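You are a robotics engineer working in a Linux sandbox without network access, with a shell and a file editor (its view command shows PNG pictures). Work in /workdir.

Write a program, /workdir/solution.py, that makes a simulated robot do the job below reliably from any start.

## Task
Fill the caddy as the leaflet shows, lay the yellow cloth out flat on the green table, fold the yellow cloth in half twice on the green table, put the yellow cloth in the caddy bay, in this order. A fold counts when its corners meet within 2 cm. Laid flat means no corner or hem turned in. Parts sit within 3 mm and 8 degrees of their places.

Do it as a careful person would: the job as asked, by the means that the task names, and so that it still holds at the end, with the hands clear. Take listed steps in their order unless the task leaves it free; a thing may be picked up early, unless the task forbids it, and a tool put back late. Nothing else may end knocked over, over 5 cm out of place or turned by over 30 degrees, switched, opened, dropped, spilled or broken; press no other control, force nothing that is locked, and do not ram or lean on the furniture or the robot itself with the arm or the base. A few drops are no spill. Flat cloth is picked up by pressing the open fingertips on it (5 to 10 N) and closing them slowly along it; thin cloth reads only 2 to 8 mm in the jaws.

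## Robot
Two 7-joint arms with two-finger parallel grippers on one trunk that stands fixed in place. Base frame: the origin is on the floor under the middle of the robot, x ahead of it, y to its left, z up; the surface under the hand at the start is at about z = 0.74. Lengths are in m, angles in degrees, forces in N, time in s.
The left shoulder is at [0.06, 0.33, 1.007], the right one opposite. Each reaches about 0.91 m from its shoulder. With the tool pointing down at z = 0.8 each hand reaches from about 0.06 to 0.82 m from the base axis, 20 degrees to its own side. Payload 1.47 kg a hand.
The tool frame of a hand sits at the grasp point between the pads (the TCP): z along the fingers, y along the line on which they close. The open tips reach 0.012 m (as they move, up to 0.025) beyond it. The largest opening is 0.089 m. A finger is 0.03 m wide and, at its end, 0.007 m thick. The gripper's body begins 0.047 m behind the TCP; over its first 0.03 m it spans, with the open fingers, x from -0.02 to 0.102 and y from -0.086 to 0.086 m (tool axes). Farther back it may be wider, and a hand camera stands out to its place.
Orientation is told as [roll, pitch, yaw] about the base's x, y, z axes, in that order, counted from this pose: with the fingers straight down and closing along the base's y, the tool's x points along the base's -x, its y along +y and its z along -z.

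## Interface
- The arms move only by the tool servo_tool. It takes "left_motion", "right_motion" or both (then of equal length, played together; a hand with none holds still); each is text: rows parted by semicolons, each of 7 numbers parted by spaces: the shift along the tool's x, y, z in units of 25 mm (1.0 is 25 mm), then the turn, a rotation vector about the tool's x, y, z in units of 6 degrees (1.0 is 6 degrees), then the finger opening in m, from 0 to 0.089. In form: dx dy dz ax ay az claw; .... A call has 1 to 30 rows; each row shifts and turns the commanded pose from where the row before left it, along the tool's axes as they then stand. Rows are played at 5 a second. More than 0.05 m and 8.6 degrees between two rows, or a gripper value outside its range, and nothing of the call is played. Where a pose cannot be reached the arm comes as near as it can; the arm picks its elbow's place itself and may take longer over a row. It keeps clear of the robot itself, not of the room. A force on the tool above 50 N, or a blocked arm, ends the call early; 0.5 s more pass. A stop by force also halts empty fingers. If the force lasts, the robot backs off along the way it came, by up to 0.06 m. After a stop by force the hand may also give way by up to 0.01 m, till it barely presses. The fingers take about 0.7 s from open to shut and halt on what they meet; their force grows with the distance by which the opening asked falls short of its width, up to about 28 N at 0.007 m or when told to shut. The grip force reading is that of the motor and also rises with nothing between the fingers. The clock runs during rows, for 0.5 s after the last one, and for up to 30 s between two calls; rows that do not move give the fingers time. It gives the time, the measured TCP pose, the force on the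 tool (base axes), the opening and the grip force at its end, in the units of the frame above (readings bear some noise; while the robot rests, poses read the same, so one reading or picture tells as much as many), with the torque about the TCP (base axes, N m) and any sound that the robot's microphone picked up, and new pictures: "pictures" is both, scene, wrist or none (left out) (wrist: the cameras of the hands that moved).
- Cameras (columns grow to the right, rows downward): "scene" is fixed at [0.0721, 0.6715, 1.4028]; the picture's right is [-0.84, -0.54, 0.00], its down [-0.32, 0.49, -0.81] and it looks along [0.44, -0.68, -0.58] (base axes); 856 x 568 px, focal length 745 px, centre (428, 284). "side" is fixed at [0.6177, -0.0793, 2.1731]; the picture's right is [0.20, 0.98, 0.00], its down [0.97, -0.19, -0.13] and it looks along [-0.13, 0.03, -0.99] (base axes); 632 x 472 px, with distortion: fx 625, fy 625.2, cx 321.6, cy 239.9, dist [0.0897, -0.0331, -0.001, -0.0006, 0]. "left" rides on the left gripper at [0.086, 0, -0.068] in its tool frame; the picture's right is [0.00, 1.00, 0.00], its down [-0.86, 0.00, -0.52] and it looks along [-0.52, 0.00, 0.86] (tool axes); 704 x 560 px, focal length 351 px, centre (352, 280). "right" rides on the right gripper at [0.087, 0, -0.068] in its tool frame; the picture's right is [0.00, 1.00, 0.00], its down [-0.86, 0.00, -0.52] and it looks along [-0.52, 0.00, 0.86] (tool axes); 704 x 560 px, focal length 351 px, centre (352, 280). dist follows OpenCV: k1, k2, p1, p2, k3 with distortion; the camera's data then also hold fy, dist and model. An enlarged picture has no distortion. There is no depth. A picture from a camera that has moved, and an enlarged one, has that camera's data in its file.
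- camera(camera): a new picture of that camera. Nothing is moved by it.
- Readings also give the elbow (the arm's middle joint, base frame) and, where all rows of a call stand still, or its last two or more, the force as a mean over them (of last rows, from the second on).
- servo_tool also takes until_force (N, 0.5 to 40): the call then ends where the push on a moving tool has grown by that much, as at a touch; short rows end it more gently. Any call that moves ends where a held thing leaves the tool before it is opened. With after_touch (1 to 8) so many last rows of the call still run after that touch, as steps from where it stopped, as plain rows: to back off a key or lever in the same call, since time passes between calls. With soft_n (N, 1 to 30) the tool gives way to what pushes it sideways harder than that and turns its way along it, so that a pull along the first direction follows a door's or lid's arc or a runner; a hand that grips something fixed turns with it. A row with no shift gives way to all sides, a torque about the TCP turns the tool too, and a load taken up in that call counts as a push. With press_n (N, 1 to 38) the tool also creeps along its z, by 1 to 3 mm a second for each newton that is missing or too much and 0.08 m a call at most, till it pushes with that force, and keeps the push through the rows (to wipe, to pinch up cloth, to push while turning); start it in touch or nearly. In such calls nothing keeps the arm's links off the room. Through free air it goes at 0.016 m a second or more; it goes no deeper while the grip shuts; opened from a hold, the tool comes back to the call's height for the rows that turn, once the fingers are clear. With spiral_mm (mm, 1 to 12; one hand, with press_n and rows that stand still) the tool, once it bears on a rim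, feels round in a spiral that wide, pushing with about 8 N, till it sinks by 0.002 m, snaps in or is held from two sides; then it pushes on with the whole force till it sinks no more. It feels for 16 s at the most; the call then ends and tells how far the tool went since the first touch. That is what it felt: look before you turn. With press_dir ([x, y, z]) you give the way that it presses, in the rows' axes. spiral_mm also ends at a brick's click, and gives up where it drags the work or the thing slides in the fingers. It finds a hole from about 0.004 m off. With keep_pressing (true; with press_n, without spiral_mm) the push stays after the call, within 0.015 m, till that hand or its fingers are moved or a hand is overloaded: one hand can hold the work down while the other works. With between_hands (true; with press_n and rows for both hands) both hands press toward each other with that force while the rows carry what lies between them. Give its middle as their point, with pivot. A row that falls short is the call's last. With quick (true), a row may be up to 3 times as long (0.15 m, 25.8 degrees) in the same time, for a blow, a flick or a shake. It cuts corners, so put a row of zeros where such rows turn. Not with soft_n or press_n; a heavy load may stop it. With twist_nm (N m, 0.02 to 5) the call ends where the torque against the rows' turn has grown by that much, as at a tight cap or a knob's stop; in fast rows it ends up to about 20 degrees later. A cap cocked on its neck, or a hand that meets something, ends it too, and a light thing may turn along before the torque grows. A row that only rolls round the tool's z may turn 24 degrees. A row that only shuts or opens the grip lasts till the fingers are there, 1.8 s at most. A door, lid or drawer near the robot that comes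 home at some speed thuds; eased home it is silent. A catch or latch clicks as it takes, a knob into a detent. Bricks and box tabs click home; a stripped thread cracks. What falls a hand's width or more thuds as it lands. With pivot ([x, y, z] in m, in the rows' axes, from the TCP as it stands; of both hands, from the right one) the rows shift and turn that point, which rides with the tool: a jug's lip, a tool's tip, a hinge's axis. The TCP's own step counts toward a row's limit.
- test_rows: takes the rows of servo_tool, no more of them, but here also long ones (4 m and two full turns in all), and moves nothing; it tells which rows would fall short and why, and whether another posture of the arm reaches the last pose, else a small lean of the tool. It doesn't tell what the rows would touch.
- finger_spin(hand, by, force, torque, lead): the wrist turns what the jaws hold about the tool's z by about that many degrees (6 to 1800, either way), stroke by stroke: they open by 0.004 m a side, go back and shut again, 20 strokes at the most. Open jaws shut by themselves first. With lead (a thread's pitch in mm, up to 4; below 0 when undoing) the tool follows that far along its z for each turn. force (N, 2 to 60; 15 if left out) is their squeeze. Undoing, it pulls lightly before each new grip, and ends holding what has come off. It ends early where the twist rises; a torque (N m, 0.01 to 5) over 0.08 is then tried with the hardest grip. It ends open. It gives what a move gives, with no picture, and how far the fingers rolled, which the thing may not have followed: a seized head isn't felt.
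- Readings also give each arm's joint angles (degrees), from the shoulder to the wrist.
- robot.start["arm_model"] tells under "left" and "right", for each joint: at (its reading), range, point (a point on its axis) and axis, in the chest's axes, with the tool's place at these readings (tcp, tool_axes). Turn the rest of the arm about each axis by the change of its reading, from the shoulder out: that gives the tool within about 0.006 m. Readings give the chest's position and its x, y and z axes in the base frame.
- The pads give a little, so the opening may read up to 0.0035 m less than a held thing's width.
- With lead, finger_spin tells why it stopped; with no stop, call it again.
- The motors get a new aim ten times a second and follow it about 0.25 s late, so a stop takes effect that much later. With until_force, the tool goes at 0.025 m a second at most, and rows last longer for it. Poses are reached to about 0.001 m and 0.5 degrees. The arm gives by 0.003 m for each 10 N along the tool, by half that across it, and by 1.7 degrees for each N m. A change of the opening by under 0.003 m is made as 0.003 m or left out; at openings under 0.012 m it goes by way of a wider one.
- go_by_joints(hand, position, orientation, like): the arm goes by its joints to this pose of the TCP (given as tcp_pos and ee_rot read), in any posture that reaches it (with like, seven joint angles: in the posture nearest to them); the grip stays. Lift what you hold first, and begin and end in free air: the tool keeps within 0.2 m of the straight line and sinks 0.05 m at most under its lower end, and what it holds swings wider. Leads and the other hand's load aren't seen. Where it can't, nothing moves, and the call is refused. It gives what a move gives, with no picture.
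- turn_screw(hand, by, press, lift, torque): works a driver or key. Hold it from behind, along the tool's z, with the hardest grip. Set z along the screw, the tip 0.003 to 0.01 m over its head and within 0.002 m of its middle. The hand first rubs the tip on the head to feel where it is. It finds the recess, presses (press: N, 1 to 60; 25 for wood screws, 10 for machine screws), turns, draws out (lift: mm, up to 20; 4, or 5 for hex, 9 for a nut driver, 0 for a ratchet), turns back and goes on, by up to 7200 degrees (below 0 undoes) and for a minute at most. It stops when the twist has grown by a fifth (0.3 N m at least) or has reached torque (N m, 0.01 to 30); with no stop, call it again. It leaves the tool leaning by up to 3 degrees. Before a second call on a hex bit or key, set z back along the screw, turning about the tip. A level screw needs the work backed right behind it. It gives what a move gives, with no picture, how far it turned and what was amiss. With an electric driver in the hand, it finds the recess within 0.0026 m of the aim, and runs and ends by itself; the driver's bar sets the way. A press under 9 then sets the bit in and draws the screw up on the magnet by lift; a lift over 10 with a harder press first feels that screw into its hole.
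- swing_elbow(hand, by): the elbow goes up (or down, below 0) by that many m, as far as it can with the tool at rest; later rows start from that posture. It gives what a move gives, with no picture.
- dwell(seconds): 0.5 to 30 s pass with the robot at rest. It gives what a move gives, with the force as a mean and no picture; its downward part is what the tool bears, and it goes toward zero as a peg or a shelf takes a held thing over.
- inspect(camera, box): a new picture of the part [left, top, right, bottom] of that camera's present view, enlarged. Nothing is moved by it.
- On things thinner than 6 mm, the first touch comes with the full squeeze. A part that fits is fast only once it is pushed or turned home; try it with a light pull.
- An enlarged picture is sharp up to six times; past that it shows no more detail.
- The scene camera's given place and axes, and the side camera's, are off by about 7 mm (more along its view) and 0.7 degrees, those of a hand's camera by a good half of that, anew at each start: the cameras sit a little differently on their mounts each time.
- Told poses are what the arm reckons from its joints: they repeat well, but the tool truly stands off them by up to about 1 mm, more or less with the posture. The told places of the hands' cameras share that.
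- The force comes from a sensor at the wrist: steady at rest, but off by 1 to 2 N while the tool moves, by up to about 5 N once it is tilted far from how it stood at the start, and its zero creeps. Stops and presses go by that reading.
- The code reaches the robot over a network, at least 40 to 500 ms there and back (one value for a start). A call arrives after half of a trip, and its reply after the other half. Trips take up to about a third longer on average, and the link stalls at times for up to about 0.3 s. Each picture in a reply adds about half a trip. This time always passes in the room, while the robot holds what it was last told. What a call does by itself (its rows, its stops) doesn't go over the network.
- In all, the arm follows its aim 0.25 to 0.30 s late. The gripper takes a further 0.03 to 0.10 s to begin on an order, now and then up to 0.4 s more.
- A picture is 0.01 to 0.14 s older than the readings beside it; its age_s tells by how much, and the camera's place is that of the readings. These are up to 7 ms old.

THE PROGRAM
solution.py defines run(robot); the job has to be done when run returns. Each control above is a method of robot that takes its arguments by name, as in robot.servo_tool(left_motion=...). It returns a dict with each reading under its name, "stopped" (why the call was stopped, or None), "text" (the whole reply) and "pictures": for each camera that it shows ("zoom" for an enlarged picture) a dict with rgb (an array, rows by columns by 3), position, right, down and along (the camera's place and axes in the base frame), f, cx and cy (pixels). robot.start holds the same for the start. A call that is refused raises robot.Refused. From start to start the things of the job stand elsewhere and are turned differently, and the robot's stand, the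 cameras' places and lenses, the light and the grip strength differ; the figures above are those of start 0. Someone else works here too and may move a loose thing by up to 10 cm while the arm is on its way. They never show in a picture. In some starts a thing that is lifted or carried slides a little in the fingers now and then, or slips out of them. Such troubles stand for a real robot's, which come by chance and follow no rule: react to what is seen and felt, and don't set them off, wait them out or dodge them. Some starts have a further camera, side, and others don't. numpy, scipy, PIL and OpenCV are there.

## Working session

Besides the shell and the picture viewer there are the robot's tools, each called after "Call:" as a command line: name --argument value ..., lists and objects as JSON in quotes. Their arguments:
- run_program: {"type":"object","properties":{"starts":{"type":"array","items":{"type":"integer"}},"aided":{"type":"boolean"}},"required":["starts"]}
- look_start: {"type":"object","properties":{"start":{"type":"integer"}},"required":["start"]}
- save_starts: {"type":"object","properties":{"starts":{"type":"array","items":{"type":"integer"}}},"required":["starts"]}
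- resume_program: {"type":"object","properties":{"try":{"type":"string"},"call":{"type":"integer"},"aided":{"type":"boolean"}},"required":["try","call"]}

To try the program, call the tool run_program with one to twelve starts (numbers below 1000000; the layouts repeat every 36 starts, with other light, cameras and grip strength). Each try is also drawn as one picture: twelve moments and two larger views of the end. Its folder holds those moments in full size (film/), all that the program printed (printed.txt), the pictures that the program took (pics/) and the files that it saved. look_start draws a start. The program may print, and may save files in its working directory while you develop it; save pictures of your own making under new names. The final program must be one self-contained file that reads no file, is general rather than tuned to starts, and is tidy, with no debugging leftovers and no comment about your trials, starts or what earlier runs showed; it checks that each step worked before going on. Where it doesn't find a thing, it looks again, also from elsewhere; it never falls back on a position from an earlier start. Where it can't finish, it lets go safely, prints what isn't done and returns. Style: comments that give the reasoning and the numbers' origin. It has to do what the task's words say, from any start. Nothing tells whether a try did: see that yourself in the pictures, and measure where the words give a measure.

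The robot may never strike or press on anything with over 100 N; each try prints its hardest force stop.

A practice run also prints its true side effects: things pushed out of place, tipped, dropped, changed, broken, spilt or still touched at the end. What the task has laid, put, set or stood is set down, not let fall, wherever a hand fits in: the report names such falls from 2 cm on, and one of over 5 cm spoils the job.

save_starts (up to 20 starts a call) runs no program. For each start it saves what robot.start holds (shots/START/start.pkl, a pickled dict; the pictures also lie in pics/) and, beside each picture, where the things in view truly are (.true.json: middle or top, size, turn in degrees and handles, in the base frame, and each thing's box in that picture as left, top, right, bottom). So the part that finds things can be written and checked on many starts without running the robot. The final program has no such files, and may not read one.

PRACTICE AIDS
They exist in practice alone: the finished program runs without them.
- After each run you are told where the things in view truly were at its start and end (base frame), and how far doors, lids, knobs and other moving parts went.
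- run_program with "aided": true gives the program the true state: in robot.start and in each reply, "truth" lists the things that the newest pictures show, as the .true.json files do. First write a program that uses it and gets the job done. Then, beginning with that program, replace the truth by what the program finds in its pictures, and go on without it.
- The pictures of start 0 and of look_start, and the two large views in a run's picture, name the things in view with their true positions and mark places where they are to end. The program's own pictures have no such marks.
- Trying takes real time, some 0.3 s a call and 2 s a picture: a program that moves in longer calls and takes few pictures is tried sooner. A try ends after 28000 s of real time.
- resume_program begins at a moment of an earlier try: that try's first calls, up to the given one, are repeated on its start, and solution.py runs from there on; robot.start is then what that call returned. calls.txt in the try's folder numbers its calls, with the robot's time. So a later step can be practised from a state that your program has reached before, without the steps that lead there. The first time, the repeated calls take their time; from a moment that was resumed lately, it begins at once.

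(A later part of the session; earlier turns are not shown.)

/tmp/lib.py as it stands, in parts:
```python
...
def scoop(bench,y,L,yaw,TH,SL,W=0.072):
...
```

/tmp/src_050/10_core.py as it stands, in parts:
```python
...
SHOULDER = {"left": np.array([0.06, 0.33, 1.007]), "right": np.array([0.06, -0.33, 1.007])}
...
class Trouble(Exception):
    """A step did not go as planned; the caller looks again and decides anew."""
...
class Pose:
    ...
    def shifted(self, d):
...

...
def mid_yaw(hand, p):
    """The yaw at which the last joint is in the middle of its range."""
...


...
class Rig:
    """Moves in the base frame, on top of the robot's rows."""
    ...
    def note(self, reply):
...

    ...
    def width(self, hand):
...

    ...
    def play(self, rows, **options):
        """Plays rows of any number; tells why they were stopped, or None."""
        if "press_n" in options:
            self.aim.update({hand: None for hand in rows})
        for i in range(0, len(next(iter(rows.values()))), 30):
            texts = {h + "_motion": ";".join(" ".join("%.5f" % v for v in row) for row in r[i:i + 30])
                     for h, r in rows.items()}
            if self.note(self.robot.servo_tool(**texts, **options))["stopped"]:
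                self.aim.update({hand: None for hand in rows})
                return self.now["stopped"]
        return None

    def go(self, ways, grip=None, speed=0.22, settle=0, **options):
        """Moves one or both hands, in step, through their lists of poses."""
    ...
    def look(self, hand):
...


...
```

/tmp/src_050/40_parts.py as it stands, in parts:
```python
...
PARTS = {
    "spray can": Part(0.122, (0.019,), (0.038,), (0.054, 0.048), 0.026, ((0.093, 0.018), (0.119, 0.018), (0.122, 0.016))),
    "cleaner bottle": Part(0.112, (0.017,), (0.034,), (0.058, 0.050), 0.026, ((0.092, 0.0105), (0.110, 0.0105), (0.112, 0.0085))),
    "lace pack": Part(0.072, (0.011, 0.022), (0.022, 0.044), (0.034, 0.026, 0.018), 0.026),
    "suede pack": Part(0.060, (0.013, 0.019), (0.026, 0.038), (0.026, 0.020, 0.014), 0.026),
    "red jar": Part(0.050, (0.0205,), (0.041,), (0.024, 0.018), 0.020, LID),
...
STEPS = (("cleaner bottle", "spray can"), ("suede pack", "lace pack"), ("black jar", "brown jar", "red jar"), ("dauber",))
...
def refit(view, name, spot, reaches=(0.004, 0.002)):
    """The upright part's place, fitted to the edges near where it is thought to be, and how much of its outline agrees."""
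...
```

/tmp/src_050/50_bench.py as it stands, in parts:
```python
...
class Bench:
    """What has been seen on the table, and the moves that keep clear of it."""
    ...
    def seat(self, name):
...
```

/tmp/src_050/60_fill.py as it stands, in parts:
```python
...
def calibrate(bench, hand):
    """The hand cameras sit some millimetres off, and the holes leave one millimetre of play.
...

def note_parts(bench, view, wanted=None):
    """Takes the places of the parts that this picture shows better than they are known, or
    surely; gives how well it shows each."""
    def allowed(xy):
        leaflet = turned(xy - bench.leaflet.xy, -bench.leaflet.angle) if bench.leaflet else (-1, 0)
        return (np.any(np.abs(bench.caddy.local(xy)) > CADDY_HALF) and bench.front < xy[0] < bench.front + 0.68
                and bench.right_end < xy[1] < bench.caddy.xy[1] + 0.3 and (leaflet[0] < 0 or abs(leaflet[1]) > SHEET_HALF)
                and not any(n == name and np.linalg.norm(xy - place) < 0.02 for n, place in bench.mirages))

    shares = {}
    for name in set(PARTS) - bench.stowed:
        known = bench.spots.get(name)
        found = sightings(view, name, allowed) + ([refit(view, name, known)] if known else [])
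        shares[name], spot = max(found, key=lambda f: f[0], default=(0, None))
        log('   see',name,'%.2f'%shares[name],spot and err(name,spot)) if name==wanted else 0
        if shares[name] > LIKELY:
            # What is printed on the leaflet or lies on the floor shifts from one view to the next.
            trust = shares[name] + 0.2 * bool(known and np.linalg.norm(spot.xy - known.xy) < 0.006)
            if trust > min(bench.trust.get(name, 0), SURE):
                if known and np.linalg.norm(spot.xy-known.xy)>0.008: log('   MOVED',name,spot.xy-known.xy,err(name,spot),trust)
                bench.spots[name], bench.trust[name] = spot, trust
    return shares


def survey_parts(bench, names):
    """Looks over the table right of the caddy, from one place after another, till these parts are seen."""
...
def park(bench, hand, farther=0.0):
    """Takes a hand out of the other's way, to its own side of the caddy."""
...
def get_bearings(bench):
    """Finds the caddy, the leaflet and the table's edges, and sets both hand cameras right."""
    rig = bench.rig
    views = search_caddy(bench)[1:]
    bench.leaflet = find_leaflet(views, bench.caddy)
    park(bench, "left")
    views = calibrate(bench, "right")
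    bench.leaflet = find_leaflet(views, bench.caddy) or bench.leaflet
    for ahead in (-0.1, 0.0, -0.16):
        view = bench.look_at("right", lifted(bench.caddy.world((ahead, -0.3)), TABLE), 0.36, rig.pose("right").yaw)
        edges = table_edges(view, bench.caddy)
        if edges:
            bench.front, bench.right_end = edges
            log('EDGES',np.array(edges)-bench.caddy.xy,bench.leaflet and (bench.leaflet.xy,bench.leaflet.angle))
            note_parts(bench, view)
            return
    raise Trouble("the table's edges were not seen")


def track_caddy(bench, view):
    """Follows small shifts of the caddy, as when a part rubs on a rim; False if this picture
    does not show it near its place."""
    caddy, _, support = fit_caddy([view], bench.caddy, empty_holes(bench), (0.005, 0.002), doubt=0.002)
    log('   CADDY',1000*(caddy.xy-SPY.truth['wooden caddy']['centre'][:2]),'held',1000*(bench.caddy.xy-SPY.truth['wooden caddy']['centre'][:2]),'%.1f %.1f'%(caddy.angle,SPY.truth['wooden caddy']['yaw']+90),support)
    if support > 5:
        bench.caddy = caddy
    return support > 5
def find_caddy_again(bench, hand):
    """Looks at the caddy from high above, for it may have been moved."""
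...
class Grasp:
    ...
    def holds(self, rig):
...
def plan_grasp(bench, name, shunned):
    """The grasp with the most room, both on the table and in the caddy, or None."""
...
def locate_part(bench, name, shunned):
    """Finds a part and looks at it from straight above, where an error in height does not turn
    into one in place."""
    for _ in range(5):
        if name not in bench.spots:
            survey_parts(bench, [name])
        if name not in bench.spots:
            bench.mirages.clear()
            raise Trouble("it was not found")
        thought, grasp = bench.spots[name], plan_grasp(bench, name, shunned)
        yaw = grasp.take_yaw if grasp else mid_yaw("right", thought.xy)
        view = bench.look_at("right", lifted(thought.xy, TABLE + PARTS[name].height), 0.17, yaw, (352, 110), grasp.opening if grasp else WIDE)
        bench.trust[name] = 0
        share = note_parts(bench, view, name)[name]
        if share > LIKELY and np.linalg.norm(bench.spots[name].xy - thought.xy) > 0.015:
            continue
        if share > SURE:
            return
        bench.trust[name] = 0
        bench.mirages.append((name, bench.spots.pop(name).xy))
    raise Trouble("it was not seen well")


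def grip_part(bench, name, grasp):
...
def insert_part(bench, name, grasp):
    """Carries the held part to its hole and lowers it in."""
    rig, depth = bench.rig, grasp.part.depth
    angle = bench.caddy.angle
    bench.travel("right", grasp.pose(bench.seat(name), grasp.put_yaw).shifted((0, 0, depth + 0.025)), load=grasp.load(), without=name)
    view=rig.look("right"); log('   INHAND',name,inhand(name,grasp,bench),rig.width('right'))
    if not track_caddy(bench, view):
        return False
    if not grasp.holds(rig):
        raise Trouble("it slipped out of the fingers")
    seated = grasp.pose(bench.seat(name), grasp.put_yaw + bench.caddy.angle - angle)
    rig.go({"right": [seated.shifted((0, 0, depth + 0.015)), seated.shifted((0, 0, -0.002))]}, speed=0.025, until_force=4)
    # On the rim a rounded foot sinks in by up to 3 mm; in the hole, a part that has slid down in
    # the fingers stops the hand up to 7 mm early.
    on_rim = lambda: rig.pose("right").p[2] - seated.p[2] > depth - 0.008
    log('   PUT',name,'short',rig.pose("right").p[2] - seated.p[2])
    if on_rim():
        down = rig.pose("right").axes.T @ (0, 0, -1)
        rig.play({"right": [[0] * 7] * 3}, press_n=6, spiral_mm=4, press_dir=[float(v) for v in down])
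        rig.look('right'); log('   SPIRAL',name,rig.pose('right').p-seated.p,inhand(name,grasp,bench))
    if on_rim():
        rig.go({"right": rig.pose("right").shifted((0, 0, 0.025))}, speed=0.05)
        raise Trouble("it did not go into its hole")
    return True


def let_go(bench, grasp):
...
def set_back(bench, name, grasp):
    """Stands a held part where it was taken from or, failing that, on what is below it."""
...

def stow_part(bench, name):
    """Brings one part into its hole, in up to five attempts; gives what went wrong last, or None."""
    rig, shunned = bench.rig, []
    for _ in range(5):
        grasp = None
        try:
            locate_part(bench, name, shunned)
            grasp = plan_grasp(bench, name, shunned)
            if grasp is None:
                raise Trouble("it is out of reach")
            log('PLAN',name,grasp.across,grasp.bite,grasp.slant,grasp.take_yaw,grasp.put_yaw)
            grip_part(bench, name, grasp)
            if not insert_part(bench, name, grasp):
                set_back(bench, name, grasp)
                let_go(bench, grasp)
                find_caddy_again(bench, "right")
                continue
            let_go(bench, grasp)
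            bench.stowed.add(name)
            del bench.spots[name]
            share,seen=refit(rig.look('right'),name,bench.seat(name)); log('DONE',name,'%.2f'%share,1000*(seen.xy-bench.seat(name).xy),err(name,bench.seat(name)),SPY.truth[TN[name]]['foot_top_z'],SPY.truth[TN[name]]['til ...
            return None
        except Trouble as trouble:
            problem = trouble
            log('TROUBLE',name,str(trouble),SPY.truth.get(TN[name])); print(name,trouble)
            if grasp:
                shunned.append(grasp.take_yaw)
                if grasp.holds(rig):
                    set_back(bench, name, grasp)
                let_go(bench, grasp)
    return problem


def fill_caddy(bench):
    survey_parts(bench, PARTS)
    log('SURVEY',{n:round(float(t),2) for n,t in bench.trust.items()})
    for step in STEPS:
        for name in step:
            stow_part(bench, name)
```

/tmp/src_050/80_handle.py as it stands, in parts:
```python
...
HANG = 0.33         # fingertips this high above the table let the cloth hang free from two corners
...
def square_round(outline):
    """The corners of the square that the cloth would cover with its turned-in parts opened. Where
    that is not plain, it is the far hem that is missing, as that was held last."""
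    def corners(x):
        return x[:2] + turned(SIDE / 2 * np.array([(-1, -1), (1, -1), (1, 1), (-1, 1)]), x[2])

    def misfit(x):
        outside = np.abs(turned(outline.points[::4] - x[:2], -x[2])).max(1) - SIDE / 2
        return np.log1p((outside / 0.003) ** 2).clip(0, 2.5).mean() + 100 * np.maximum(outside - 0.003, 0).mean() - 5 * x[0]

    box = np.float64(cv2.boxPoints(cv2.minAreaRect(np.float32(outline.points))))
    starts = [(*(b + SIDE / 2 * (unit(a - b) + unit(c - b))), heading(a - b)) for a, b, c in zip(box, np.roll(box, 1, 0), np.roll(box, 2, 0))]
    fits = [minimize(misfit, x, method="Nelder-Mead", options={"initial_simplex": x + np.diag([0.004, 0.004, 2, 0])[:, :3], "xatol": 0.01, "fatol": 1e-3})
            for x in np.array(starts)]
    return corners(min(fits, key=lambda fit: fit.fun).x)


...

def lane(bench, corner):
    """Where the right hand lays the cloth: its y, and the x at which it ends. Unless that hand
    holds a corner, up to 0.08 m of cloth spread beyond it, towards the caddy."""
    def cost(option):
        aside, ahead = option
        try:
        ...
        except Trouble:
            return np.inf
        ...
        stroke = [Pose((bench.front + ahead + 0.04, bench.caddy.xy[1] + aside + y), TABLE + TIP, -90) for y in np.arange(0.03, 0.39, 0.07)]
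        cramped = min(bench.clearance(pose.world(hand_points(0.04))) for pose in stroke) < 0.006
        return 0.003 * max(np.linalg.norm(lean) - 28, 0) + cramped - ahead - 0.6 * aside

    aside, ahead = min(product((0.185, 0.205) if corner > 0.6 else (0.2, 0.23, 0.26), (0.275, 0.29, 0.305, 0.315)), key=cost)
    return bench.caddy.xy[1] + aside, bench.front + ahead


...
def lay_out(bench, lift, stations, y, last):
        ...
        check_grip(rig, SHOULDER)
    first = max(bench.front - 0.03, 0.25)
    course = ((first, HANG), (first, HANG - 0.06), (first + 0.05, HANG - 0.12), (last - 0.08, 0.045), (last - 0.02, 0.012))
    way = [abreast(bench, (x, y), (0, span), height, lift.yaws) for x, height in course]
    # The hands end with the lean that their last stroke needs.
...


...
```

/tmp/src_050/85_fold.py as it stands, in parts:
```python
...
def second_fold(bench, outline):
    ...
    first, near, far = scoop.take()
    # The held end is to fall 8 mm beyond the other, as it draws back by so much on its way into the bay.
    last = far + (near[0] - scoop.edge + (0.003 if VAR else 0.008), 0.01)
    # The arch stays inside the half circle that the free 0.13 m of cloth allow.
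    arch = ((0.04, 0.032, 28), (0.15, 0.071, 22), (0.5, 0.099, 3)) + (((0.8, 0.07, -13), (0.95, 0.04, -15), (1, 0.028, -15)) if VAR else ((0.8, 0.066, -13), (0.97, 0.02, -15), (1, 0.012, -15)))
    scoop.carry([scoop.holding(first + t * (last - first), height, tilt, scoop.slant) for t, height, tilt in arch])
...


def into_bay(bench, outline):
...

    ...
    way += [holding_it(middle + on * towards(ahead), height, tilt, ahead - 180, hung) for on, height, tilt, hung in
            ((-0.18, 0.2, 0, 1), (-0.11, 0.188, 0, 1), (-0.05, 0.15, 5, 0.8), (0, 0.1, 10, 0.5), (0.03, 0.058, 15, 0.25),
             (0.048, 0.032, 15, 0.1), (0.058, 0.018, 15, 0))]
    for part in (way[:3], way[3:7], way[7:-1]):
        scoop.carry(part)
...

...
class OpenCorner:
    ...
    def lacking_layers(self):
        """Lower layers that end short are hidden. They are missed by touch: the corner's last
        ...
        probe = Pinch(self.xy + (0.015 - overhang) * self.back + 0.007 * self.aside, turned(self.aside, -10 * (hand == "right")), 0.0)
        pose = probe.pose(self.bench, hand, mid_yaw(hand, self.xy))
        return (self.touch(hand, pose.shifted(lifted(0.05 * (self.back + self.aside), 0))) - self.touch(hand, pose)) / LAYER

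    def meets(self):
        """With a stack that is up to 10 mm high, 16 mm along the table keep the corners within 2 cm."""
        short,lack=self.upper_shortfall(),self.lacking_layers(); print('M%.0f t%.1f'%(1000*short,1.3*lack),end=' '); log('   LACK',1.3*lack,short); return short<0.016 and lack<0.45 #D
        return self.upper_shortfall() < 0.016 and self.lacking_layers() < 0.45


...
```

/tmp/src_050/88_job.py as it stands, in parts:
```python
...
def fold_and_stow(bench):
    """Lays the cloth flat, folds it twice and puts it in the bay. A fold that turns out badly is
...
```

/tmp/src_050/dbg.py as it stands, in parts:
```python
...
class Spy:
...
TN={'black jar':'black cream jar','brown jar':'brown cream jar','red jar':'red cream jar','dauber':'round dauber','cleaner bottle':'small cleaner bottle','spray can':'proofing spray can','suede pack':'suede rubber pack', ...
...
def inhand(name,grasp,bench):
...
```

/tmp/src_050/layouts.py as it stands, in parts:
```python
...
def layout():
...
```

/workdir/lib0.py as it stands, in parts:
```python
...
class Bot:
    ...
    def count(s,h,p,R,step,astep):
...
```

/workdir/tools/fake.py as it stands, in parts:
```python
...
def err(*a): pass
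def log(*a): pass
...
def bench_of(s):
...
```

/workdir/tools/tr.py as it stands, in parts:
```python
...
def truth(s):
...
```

```bash
cd /workdir; python3 - <<'EOF'
def sub(path,a,b,n=1):
    s=open(path).read(); assert s.count(a)>=1,(path,a); open(path,'w').write(s.replace(a,b) if n==0 else s.replace(a,b,n))
F='src/85_fold.py'; H='src/80_handle.py'; C='src/10_core.py'; L='src/60_fill.py'; J='src/88_job.py'
# near tables
sub(H,'''def lane(bench, corner):''','''def cramped_by(bench):
    """The cloth should hang 0.03 m in front of the table, but the hands come no nearer than
    x = 0.25 m. Gives by how much they then fall short."""
    return max(0.28 - bench.front, 0.0)


def lane(bench, corner):''')
sub(H,'''    aside, ahead = min(product((0.185, 0.205) if corner > 0.6 else (0.2, 0.23, 0.26), (0.275, 0.29, 0.305, 0.315)), key=cost)
''','''    aheads = np.arange(0.315 + cramped_by(bench), 0.27, -0.013)
    aside, ahead = min(product((0.185, 0.205) if corner > 0.6 else (0.2, 0.23, 0.26), aheads), key=cost)
''')
sub(H,"cramped = min(bench.clearance","blocked = min(bench.clearance")
sub(H,"+ cramped - ahead","+ blocked - ahead")
sub(H,'''    first = max(bench.front - 0.03, 0.25)
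    course = ((first, HANG), (first, HANG - 0.06), (first + 0.05, HANG - 0.12), (last - 0.08, 0.045), (last - 0.02, 0.012))
''','''    # A hem that hangs above the table has to come down moving ahead, or it would tuck under.
    first, ahead = bench.front - 0.03 + cramped_by(bench), 0.6 * cramped_by(bench)
    course = ((first, HANG), (first + ahead, HANG - 0.06), (first + ahead + 0.05, HANG - 0.12), (last - 0.08, 0.045), (last - 0.02, 0.012))
''')
# second fold
sub(F,'''    # The held end is to fall 8 mm beyond the other, as it draws back by so much on its way into the bay.
    last = far + (near[0] - scoop.edge + (0.003 if VAR else 0.008), 0.01)
''','''    # From here the held end falls about 7 mm beyond the other; on the way into the bay it draws back by 10.
    last = far + (near[0] - scoop.edge + 0.0015, 0.01)
''')
s=open(F).read(); a=s.index('    arch = (('); b=s.index('\n',a)
open(F,'w').write(s[:a]+'    arch = ((0.04, 0.032, 28), (0.15, 0.071, 22), (0.5, 0.099, 3), (0.8, 0.066, -13), (0.97, 0.02, -15), (1, 0.012, -15))'+s[b:])
sub(F,'''(0, 0.1, 10, 0.5), (0.03, 0.058, 15, 0.25),
             (0.048, 0.032, 15, 0.1), (0.058, 0.018, 15, 0))]
''','''(0, 0.1, 10, 0.5), (0.03, 0.058, 15, 0.25),
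             *(((0.04, 0.046, 20, 0.15), (0.049, 0.036, 20, 0.1)) if VAR else ((0.048, 0.032, 15, 0.1), (0.058, 0.018, 15, 0))))]
''')
sub(F,'''        pose = probe.pose(self.bench, hand, mid_yaw(hand, self.xy))
''','''        try:
            pose = probe.pose(self.bench, hand, mid_yaw(hand, self.xy))
        except Trouble:
            return 0.0      # where no hand fits in, the look has to do
''')
sub(F,"lack<0.45 #D","lack<0.5 #D"); sub(F,"lacking_layers() < 0.45","lacking_layers() < 0.5")
# refusals
sub(C,'''            if self.note(self.robot.servo_tool(**texts, **options))["stopped"]:
                self.aim.update({hand: None for hand in rows})
                return self.now["stopped"]
''','''            try:
                stopped = self.note(self.robot.servo_tool(**texts, **options))["stopped"]
            except self.robot.Refused:
                stopped = "the move was refused"
            if stopped:
                self.aim.update({hand: None for hand in rows})
                return stopped
''')
# ---- filling, in its final form
s=open(L).read().split('\n'); out=[]
for l in s:
    t=l.strip()
    if t.startswith(('log(','if known and np.linalg.norm(spot.xy-known.xy)',"rig.look('right'); log(")) and not l.endswith('#D'): l+=' #D'
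    out.append(l)
open(L,'w').write('\n'.join(out))
sub(L,"def note_parts(bench, view, wanted=None):","def note_parts(bench, view):")
s=open(L).read(); a=s.index("        log('   see'"); b=s.index('\n',a); open(L,'w').write(s[:a]+s[b+1:])
sub(L,"note_parts(bench, view, name)[name]","note_parts(bench, view)[name]")
sub(L,'''    view=rig.look("right"); log('   INHAND',name,inhand(name,grasp,bench),rig.width('right'))
''','''    view = rig.look("right")
    log('   INHAND',name,inhand(name,grasp,bench),rig.width('right')) #D
''')
sub(L,'''    """Carries the held part to its hole and lowers it in."""
    rig, depth = bench.rig, grasp.part.depth
    angle = bench.caddy.angle
''','''    """Carries the held part to its hole and lowers it in; False if the caddy is no longer there."""
    def on_rim():
        """On the rim a rounded foot sinks in by up to 3 mm; in the hole, a part that has slid
        down in the fingers stops the hand up to 7 mm early."""
        return rig.pose("right").p[2] - seated.p[2] > depth - 0.008

    rig, depth, angle = bench.rig, grasp.part.depth, bench.caddy.angle
''')
s=open(L).read(); a=s.index("    # On the rim a rounded foot"); b=s.index("    log('   PUT'"); open(L,'w').write(s[:a]+s[b:])
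s=open(L).read(); a=s.index("def stow_part(")
open(L,'w').write(s[:a]+'''def stow_part(bench, name):
    """Brings one part into its hole, in up to five attempts; gives what went wrong last, or None."""
    rig, shunned, problem = bench.rig, [], "the caddy kept moving"
    for _ in range(5):
        grasp = None
        try:
            locate_part(bench, name, shunned)
            grasp = plan_grasp(bench, name, shunned)
            if grasp is None:
                raise Trouble("it is out of reach")
            log('PLAN',name,grasp.across,grasp.bite,grasp.slant,grasp.take_yaw,grasp.put_yaw) #D
            grip_part(bench, name, grasp)
            if not insert_part(bench, name, grasp):
                set_back(bench, name, grasp)
                let_go(bench, grasp)
                grasp = None
                find_caddy_again(bench, "right")
                continue
            let_go(bench, grasp)
            bench.stowed.add(name)
            del bench.spots[name]
            # Of a part that sits in its hole, 0.45 of the outline or more agrees with the picture.
            share = refit(rig.look("right"), name, bench.seat(name))[0]
            log('DONE',name,'%.2f'%share,err(name,bench.seat(name)),SPY.truth[TN[name]]['foot_top_z'],SPY.truth[TN[name]]['tilt']) #D
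            return None if share > 0.3 else "it does not show in its hole"
        except Trouble as trouble:
            problem = str(trouble)
            log('TROUBLE',name,str(trouble),SPY.truth.get(TN[name])); print('!',name,trouble,end=' ') #D
            if grasp:
                shunned.append(grasp.take_yaw)
                if grasp.holds(rig):
                    set_back(bench, name, grasp)
                let_go(bench, grasp)
    return problem


def fill_caddy(bench):
    """Puts the parts in as the leaflet shows; gives what is amiss at the end."""
    survey_parts(bench, PARTS)
    log('SURVEY',{n:round(float(t),2) for n,t in bench.trust.items()}) #D
    problems = {name: stow_part(bench, name) for step in STEPS for name in step}
    # A part that was hidden or hemmed in may be free now that the others are gone.
    problems.update({name: stow_part(bench, name) for name in problems if name not in bench.stowed})
    return ["the %s is not in the caddy: %s" % item for item in problems.items() if item[1]]
''')
sub(L,'''            note_parts(bench, view)
            return
    raise Trouble("the table's edges were not seen")
''','''            note_parts(bench, view)
            break
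    else:
        raise Trouble("the table's edges were not seen")
    # The left camera needs the empty holes too. The caddy's place stays as the right hand saw it.
    park(bench, "right")
    caddy = bench.caddy
    calibrate(bench, "left")
    if np.linalg.norm(bench.caddy.xy - caddy.xy) < 0.003:
        bench.caddy = caddy
    park(bench, "left")
''')
s=open(J).read()
open(J,'w').write(s+'''

def do_job(bench):
    for _ in range(3):
        try:
            get_bearings(bench)
            break
        except Trouble as trouble:
            problem = trouble
            log('TROUBLE',str(trouble)); print('!!',str(trouble)[-30:],end=' ') #D
    else:
        return ["nothing was moved: %s" % problem]
    flaws = fill_caddy(bench)
    print('filled %.0f'%SPY.clock,end=' ') #D
    flaws += fold_and_stow(bench)
    for hand in SHOULDER:
        try:
            park(bench, hand)
        except Trouble:
            bench.rig.go({hand: bench.rig.pose(hand).shifted((0, 0, 0.05))})
    return flaws


def run(robot):
    flaws = do_job(Bench(Rig(robot)))
    for flaw in flaws:
        print("Not done:", flaw)
    if not flaws:
        print("The caddy is filled, and the cloth lies folded in its bay.")
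''')
EOF
cat > exp7.py <<'EOF'

def run(robot):
    global SPY,VAR
    SPY=robot=Spy(robot); SPY.limit=1150; VAR=layout()%2
    try:
        bench=Bench(Rig(robot)); print('V%d'%VAR,end=' ')
        print(do_job(bench),'DONE %.0f'%SPY.clock)
    except TimeoutError: print('time')
EOF
cat > tools/final.sh <<'EOF'
#!/bin/bash
cd /workdir; cat src/[1-8]*.py | grep -v '#D$' > $1; python3 tools/names.py $1 x
EOF
chmod +x tools/final.sh; tools/final.sh /tmp/final.py; tools/build.sh exp7.py; python3 tools/names.py; grep -n "log(\|print(" /tmp/final.py | cut -c1-100
cat > /tmp/k7.py <<'EOF'
exec(open('/workdir/tools/fake.py').read())
for s in (1,16,35,0,28,21,2,22,32):
  b=bench_of(s); b.stowed=set(PARTS); b.spots={}; print(s,'%.2f'%b.front,b.leaflet and b.leaflet.xy.round(2),[(round(y-b.caddy.xy[1],3),round(x-b.front,3)) for y,x in (lane(b,1),lane(b,0))])
EOF
python3 /tmp/k7.py | sed 's/np.float64//g'
```

```text
undefined ['VAR']
unused ['run']
unused methods ['force']
unused attrs []
undefined []
629:        change = np.linalg.norm(gaussian_filter1d(np.log(np.array(tones) + 30), 2, axis=2, order
2236:        print("Not done:", flaw)
2238:        print("The caddy is filled, and the cloth lies folded in its bay.")
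1 0.22 [0.66 0.13] [((0.205), (0.375)), ((0.23), (0.349))]
16 0.22 [ 0.67 -0.02] [((0.205), (0.375)), ((0.26), (0.375))]
35 0.22 [ 0.69 -0.06] [((0.205), (0.375)), ((0.26), (0.375))]
0 0.27 [ 0.7  -0.08] [((0.205), (0.325)), ((0.26), (0.325))]
28 0.27 [0.7 0.1] [((0.205), (0.325)), ((0.26), (0.325))]
21 0.27 [ 0.69 -0.06] [((0.205), (0.325)), ((0.26), (0.325))]
2 0.32 [0.74 0.03] [((0.205), (0.315)), ((0.23), (0.315))]
22 0.42 [ 0.88 -0.34] [((0.205), (0.315)), ((0.26), (0.315))]
32 0.42 [ 0.86 -0.02] [((0.185), (0.276)), ((0.23), (0.276))]
```

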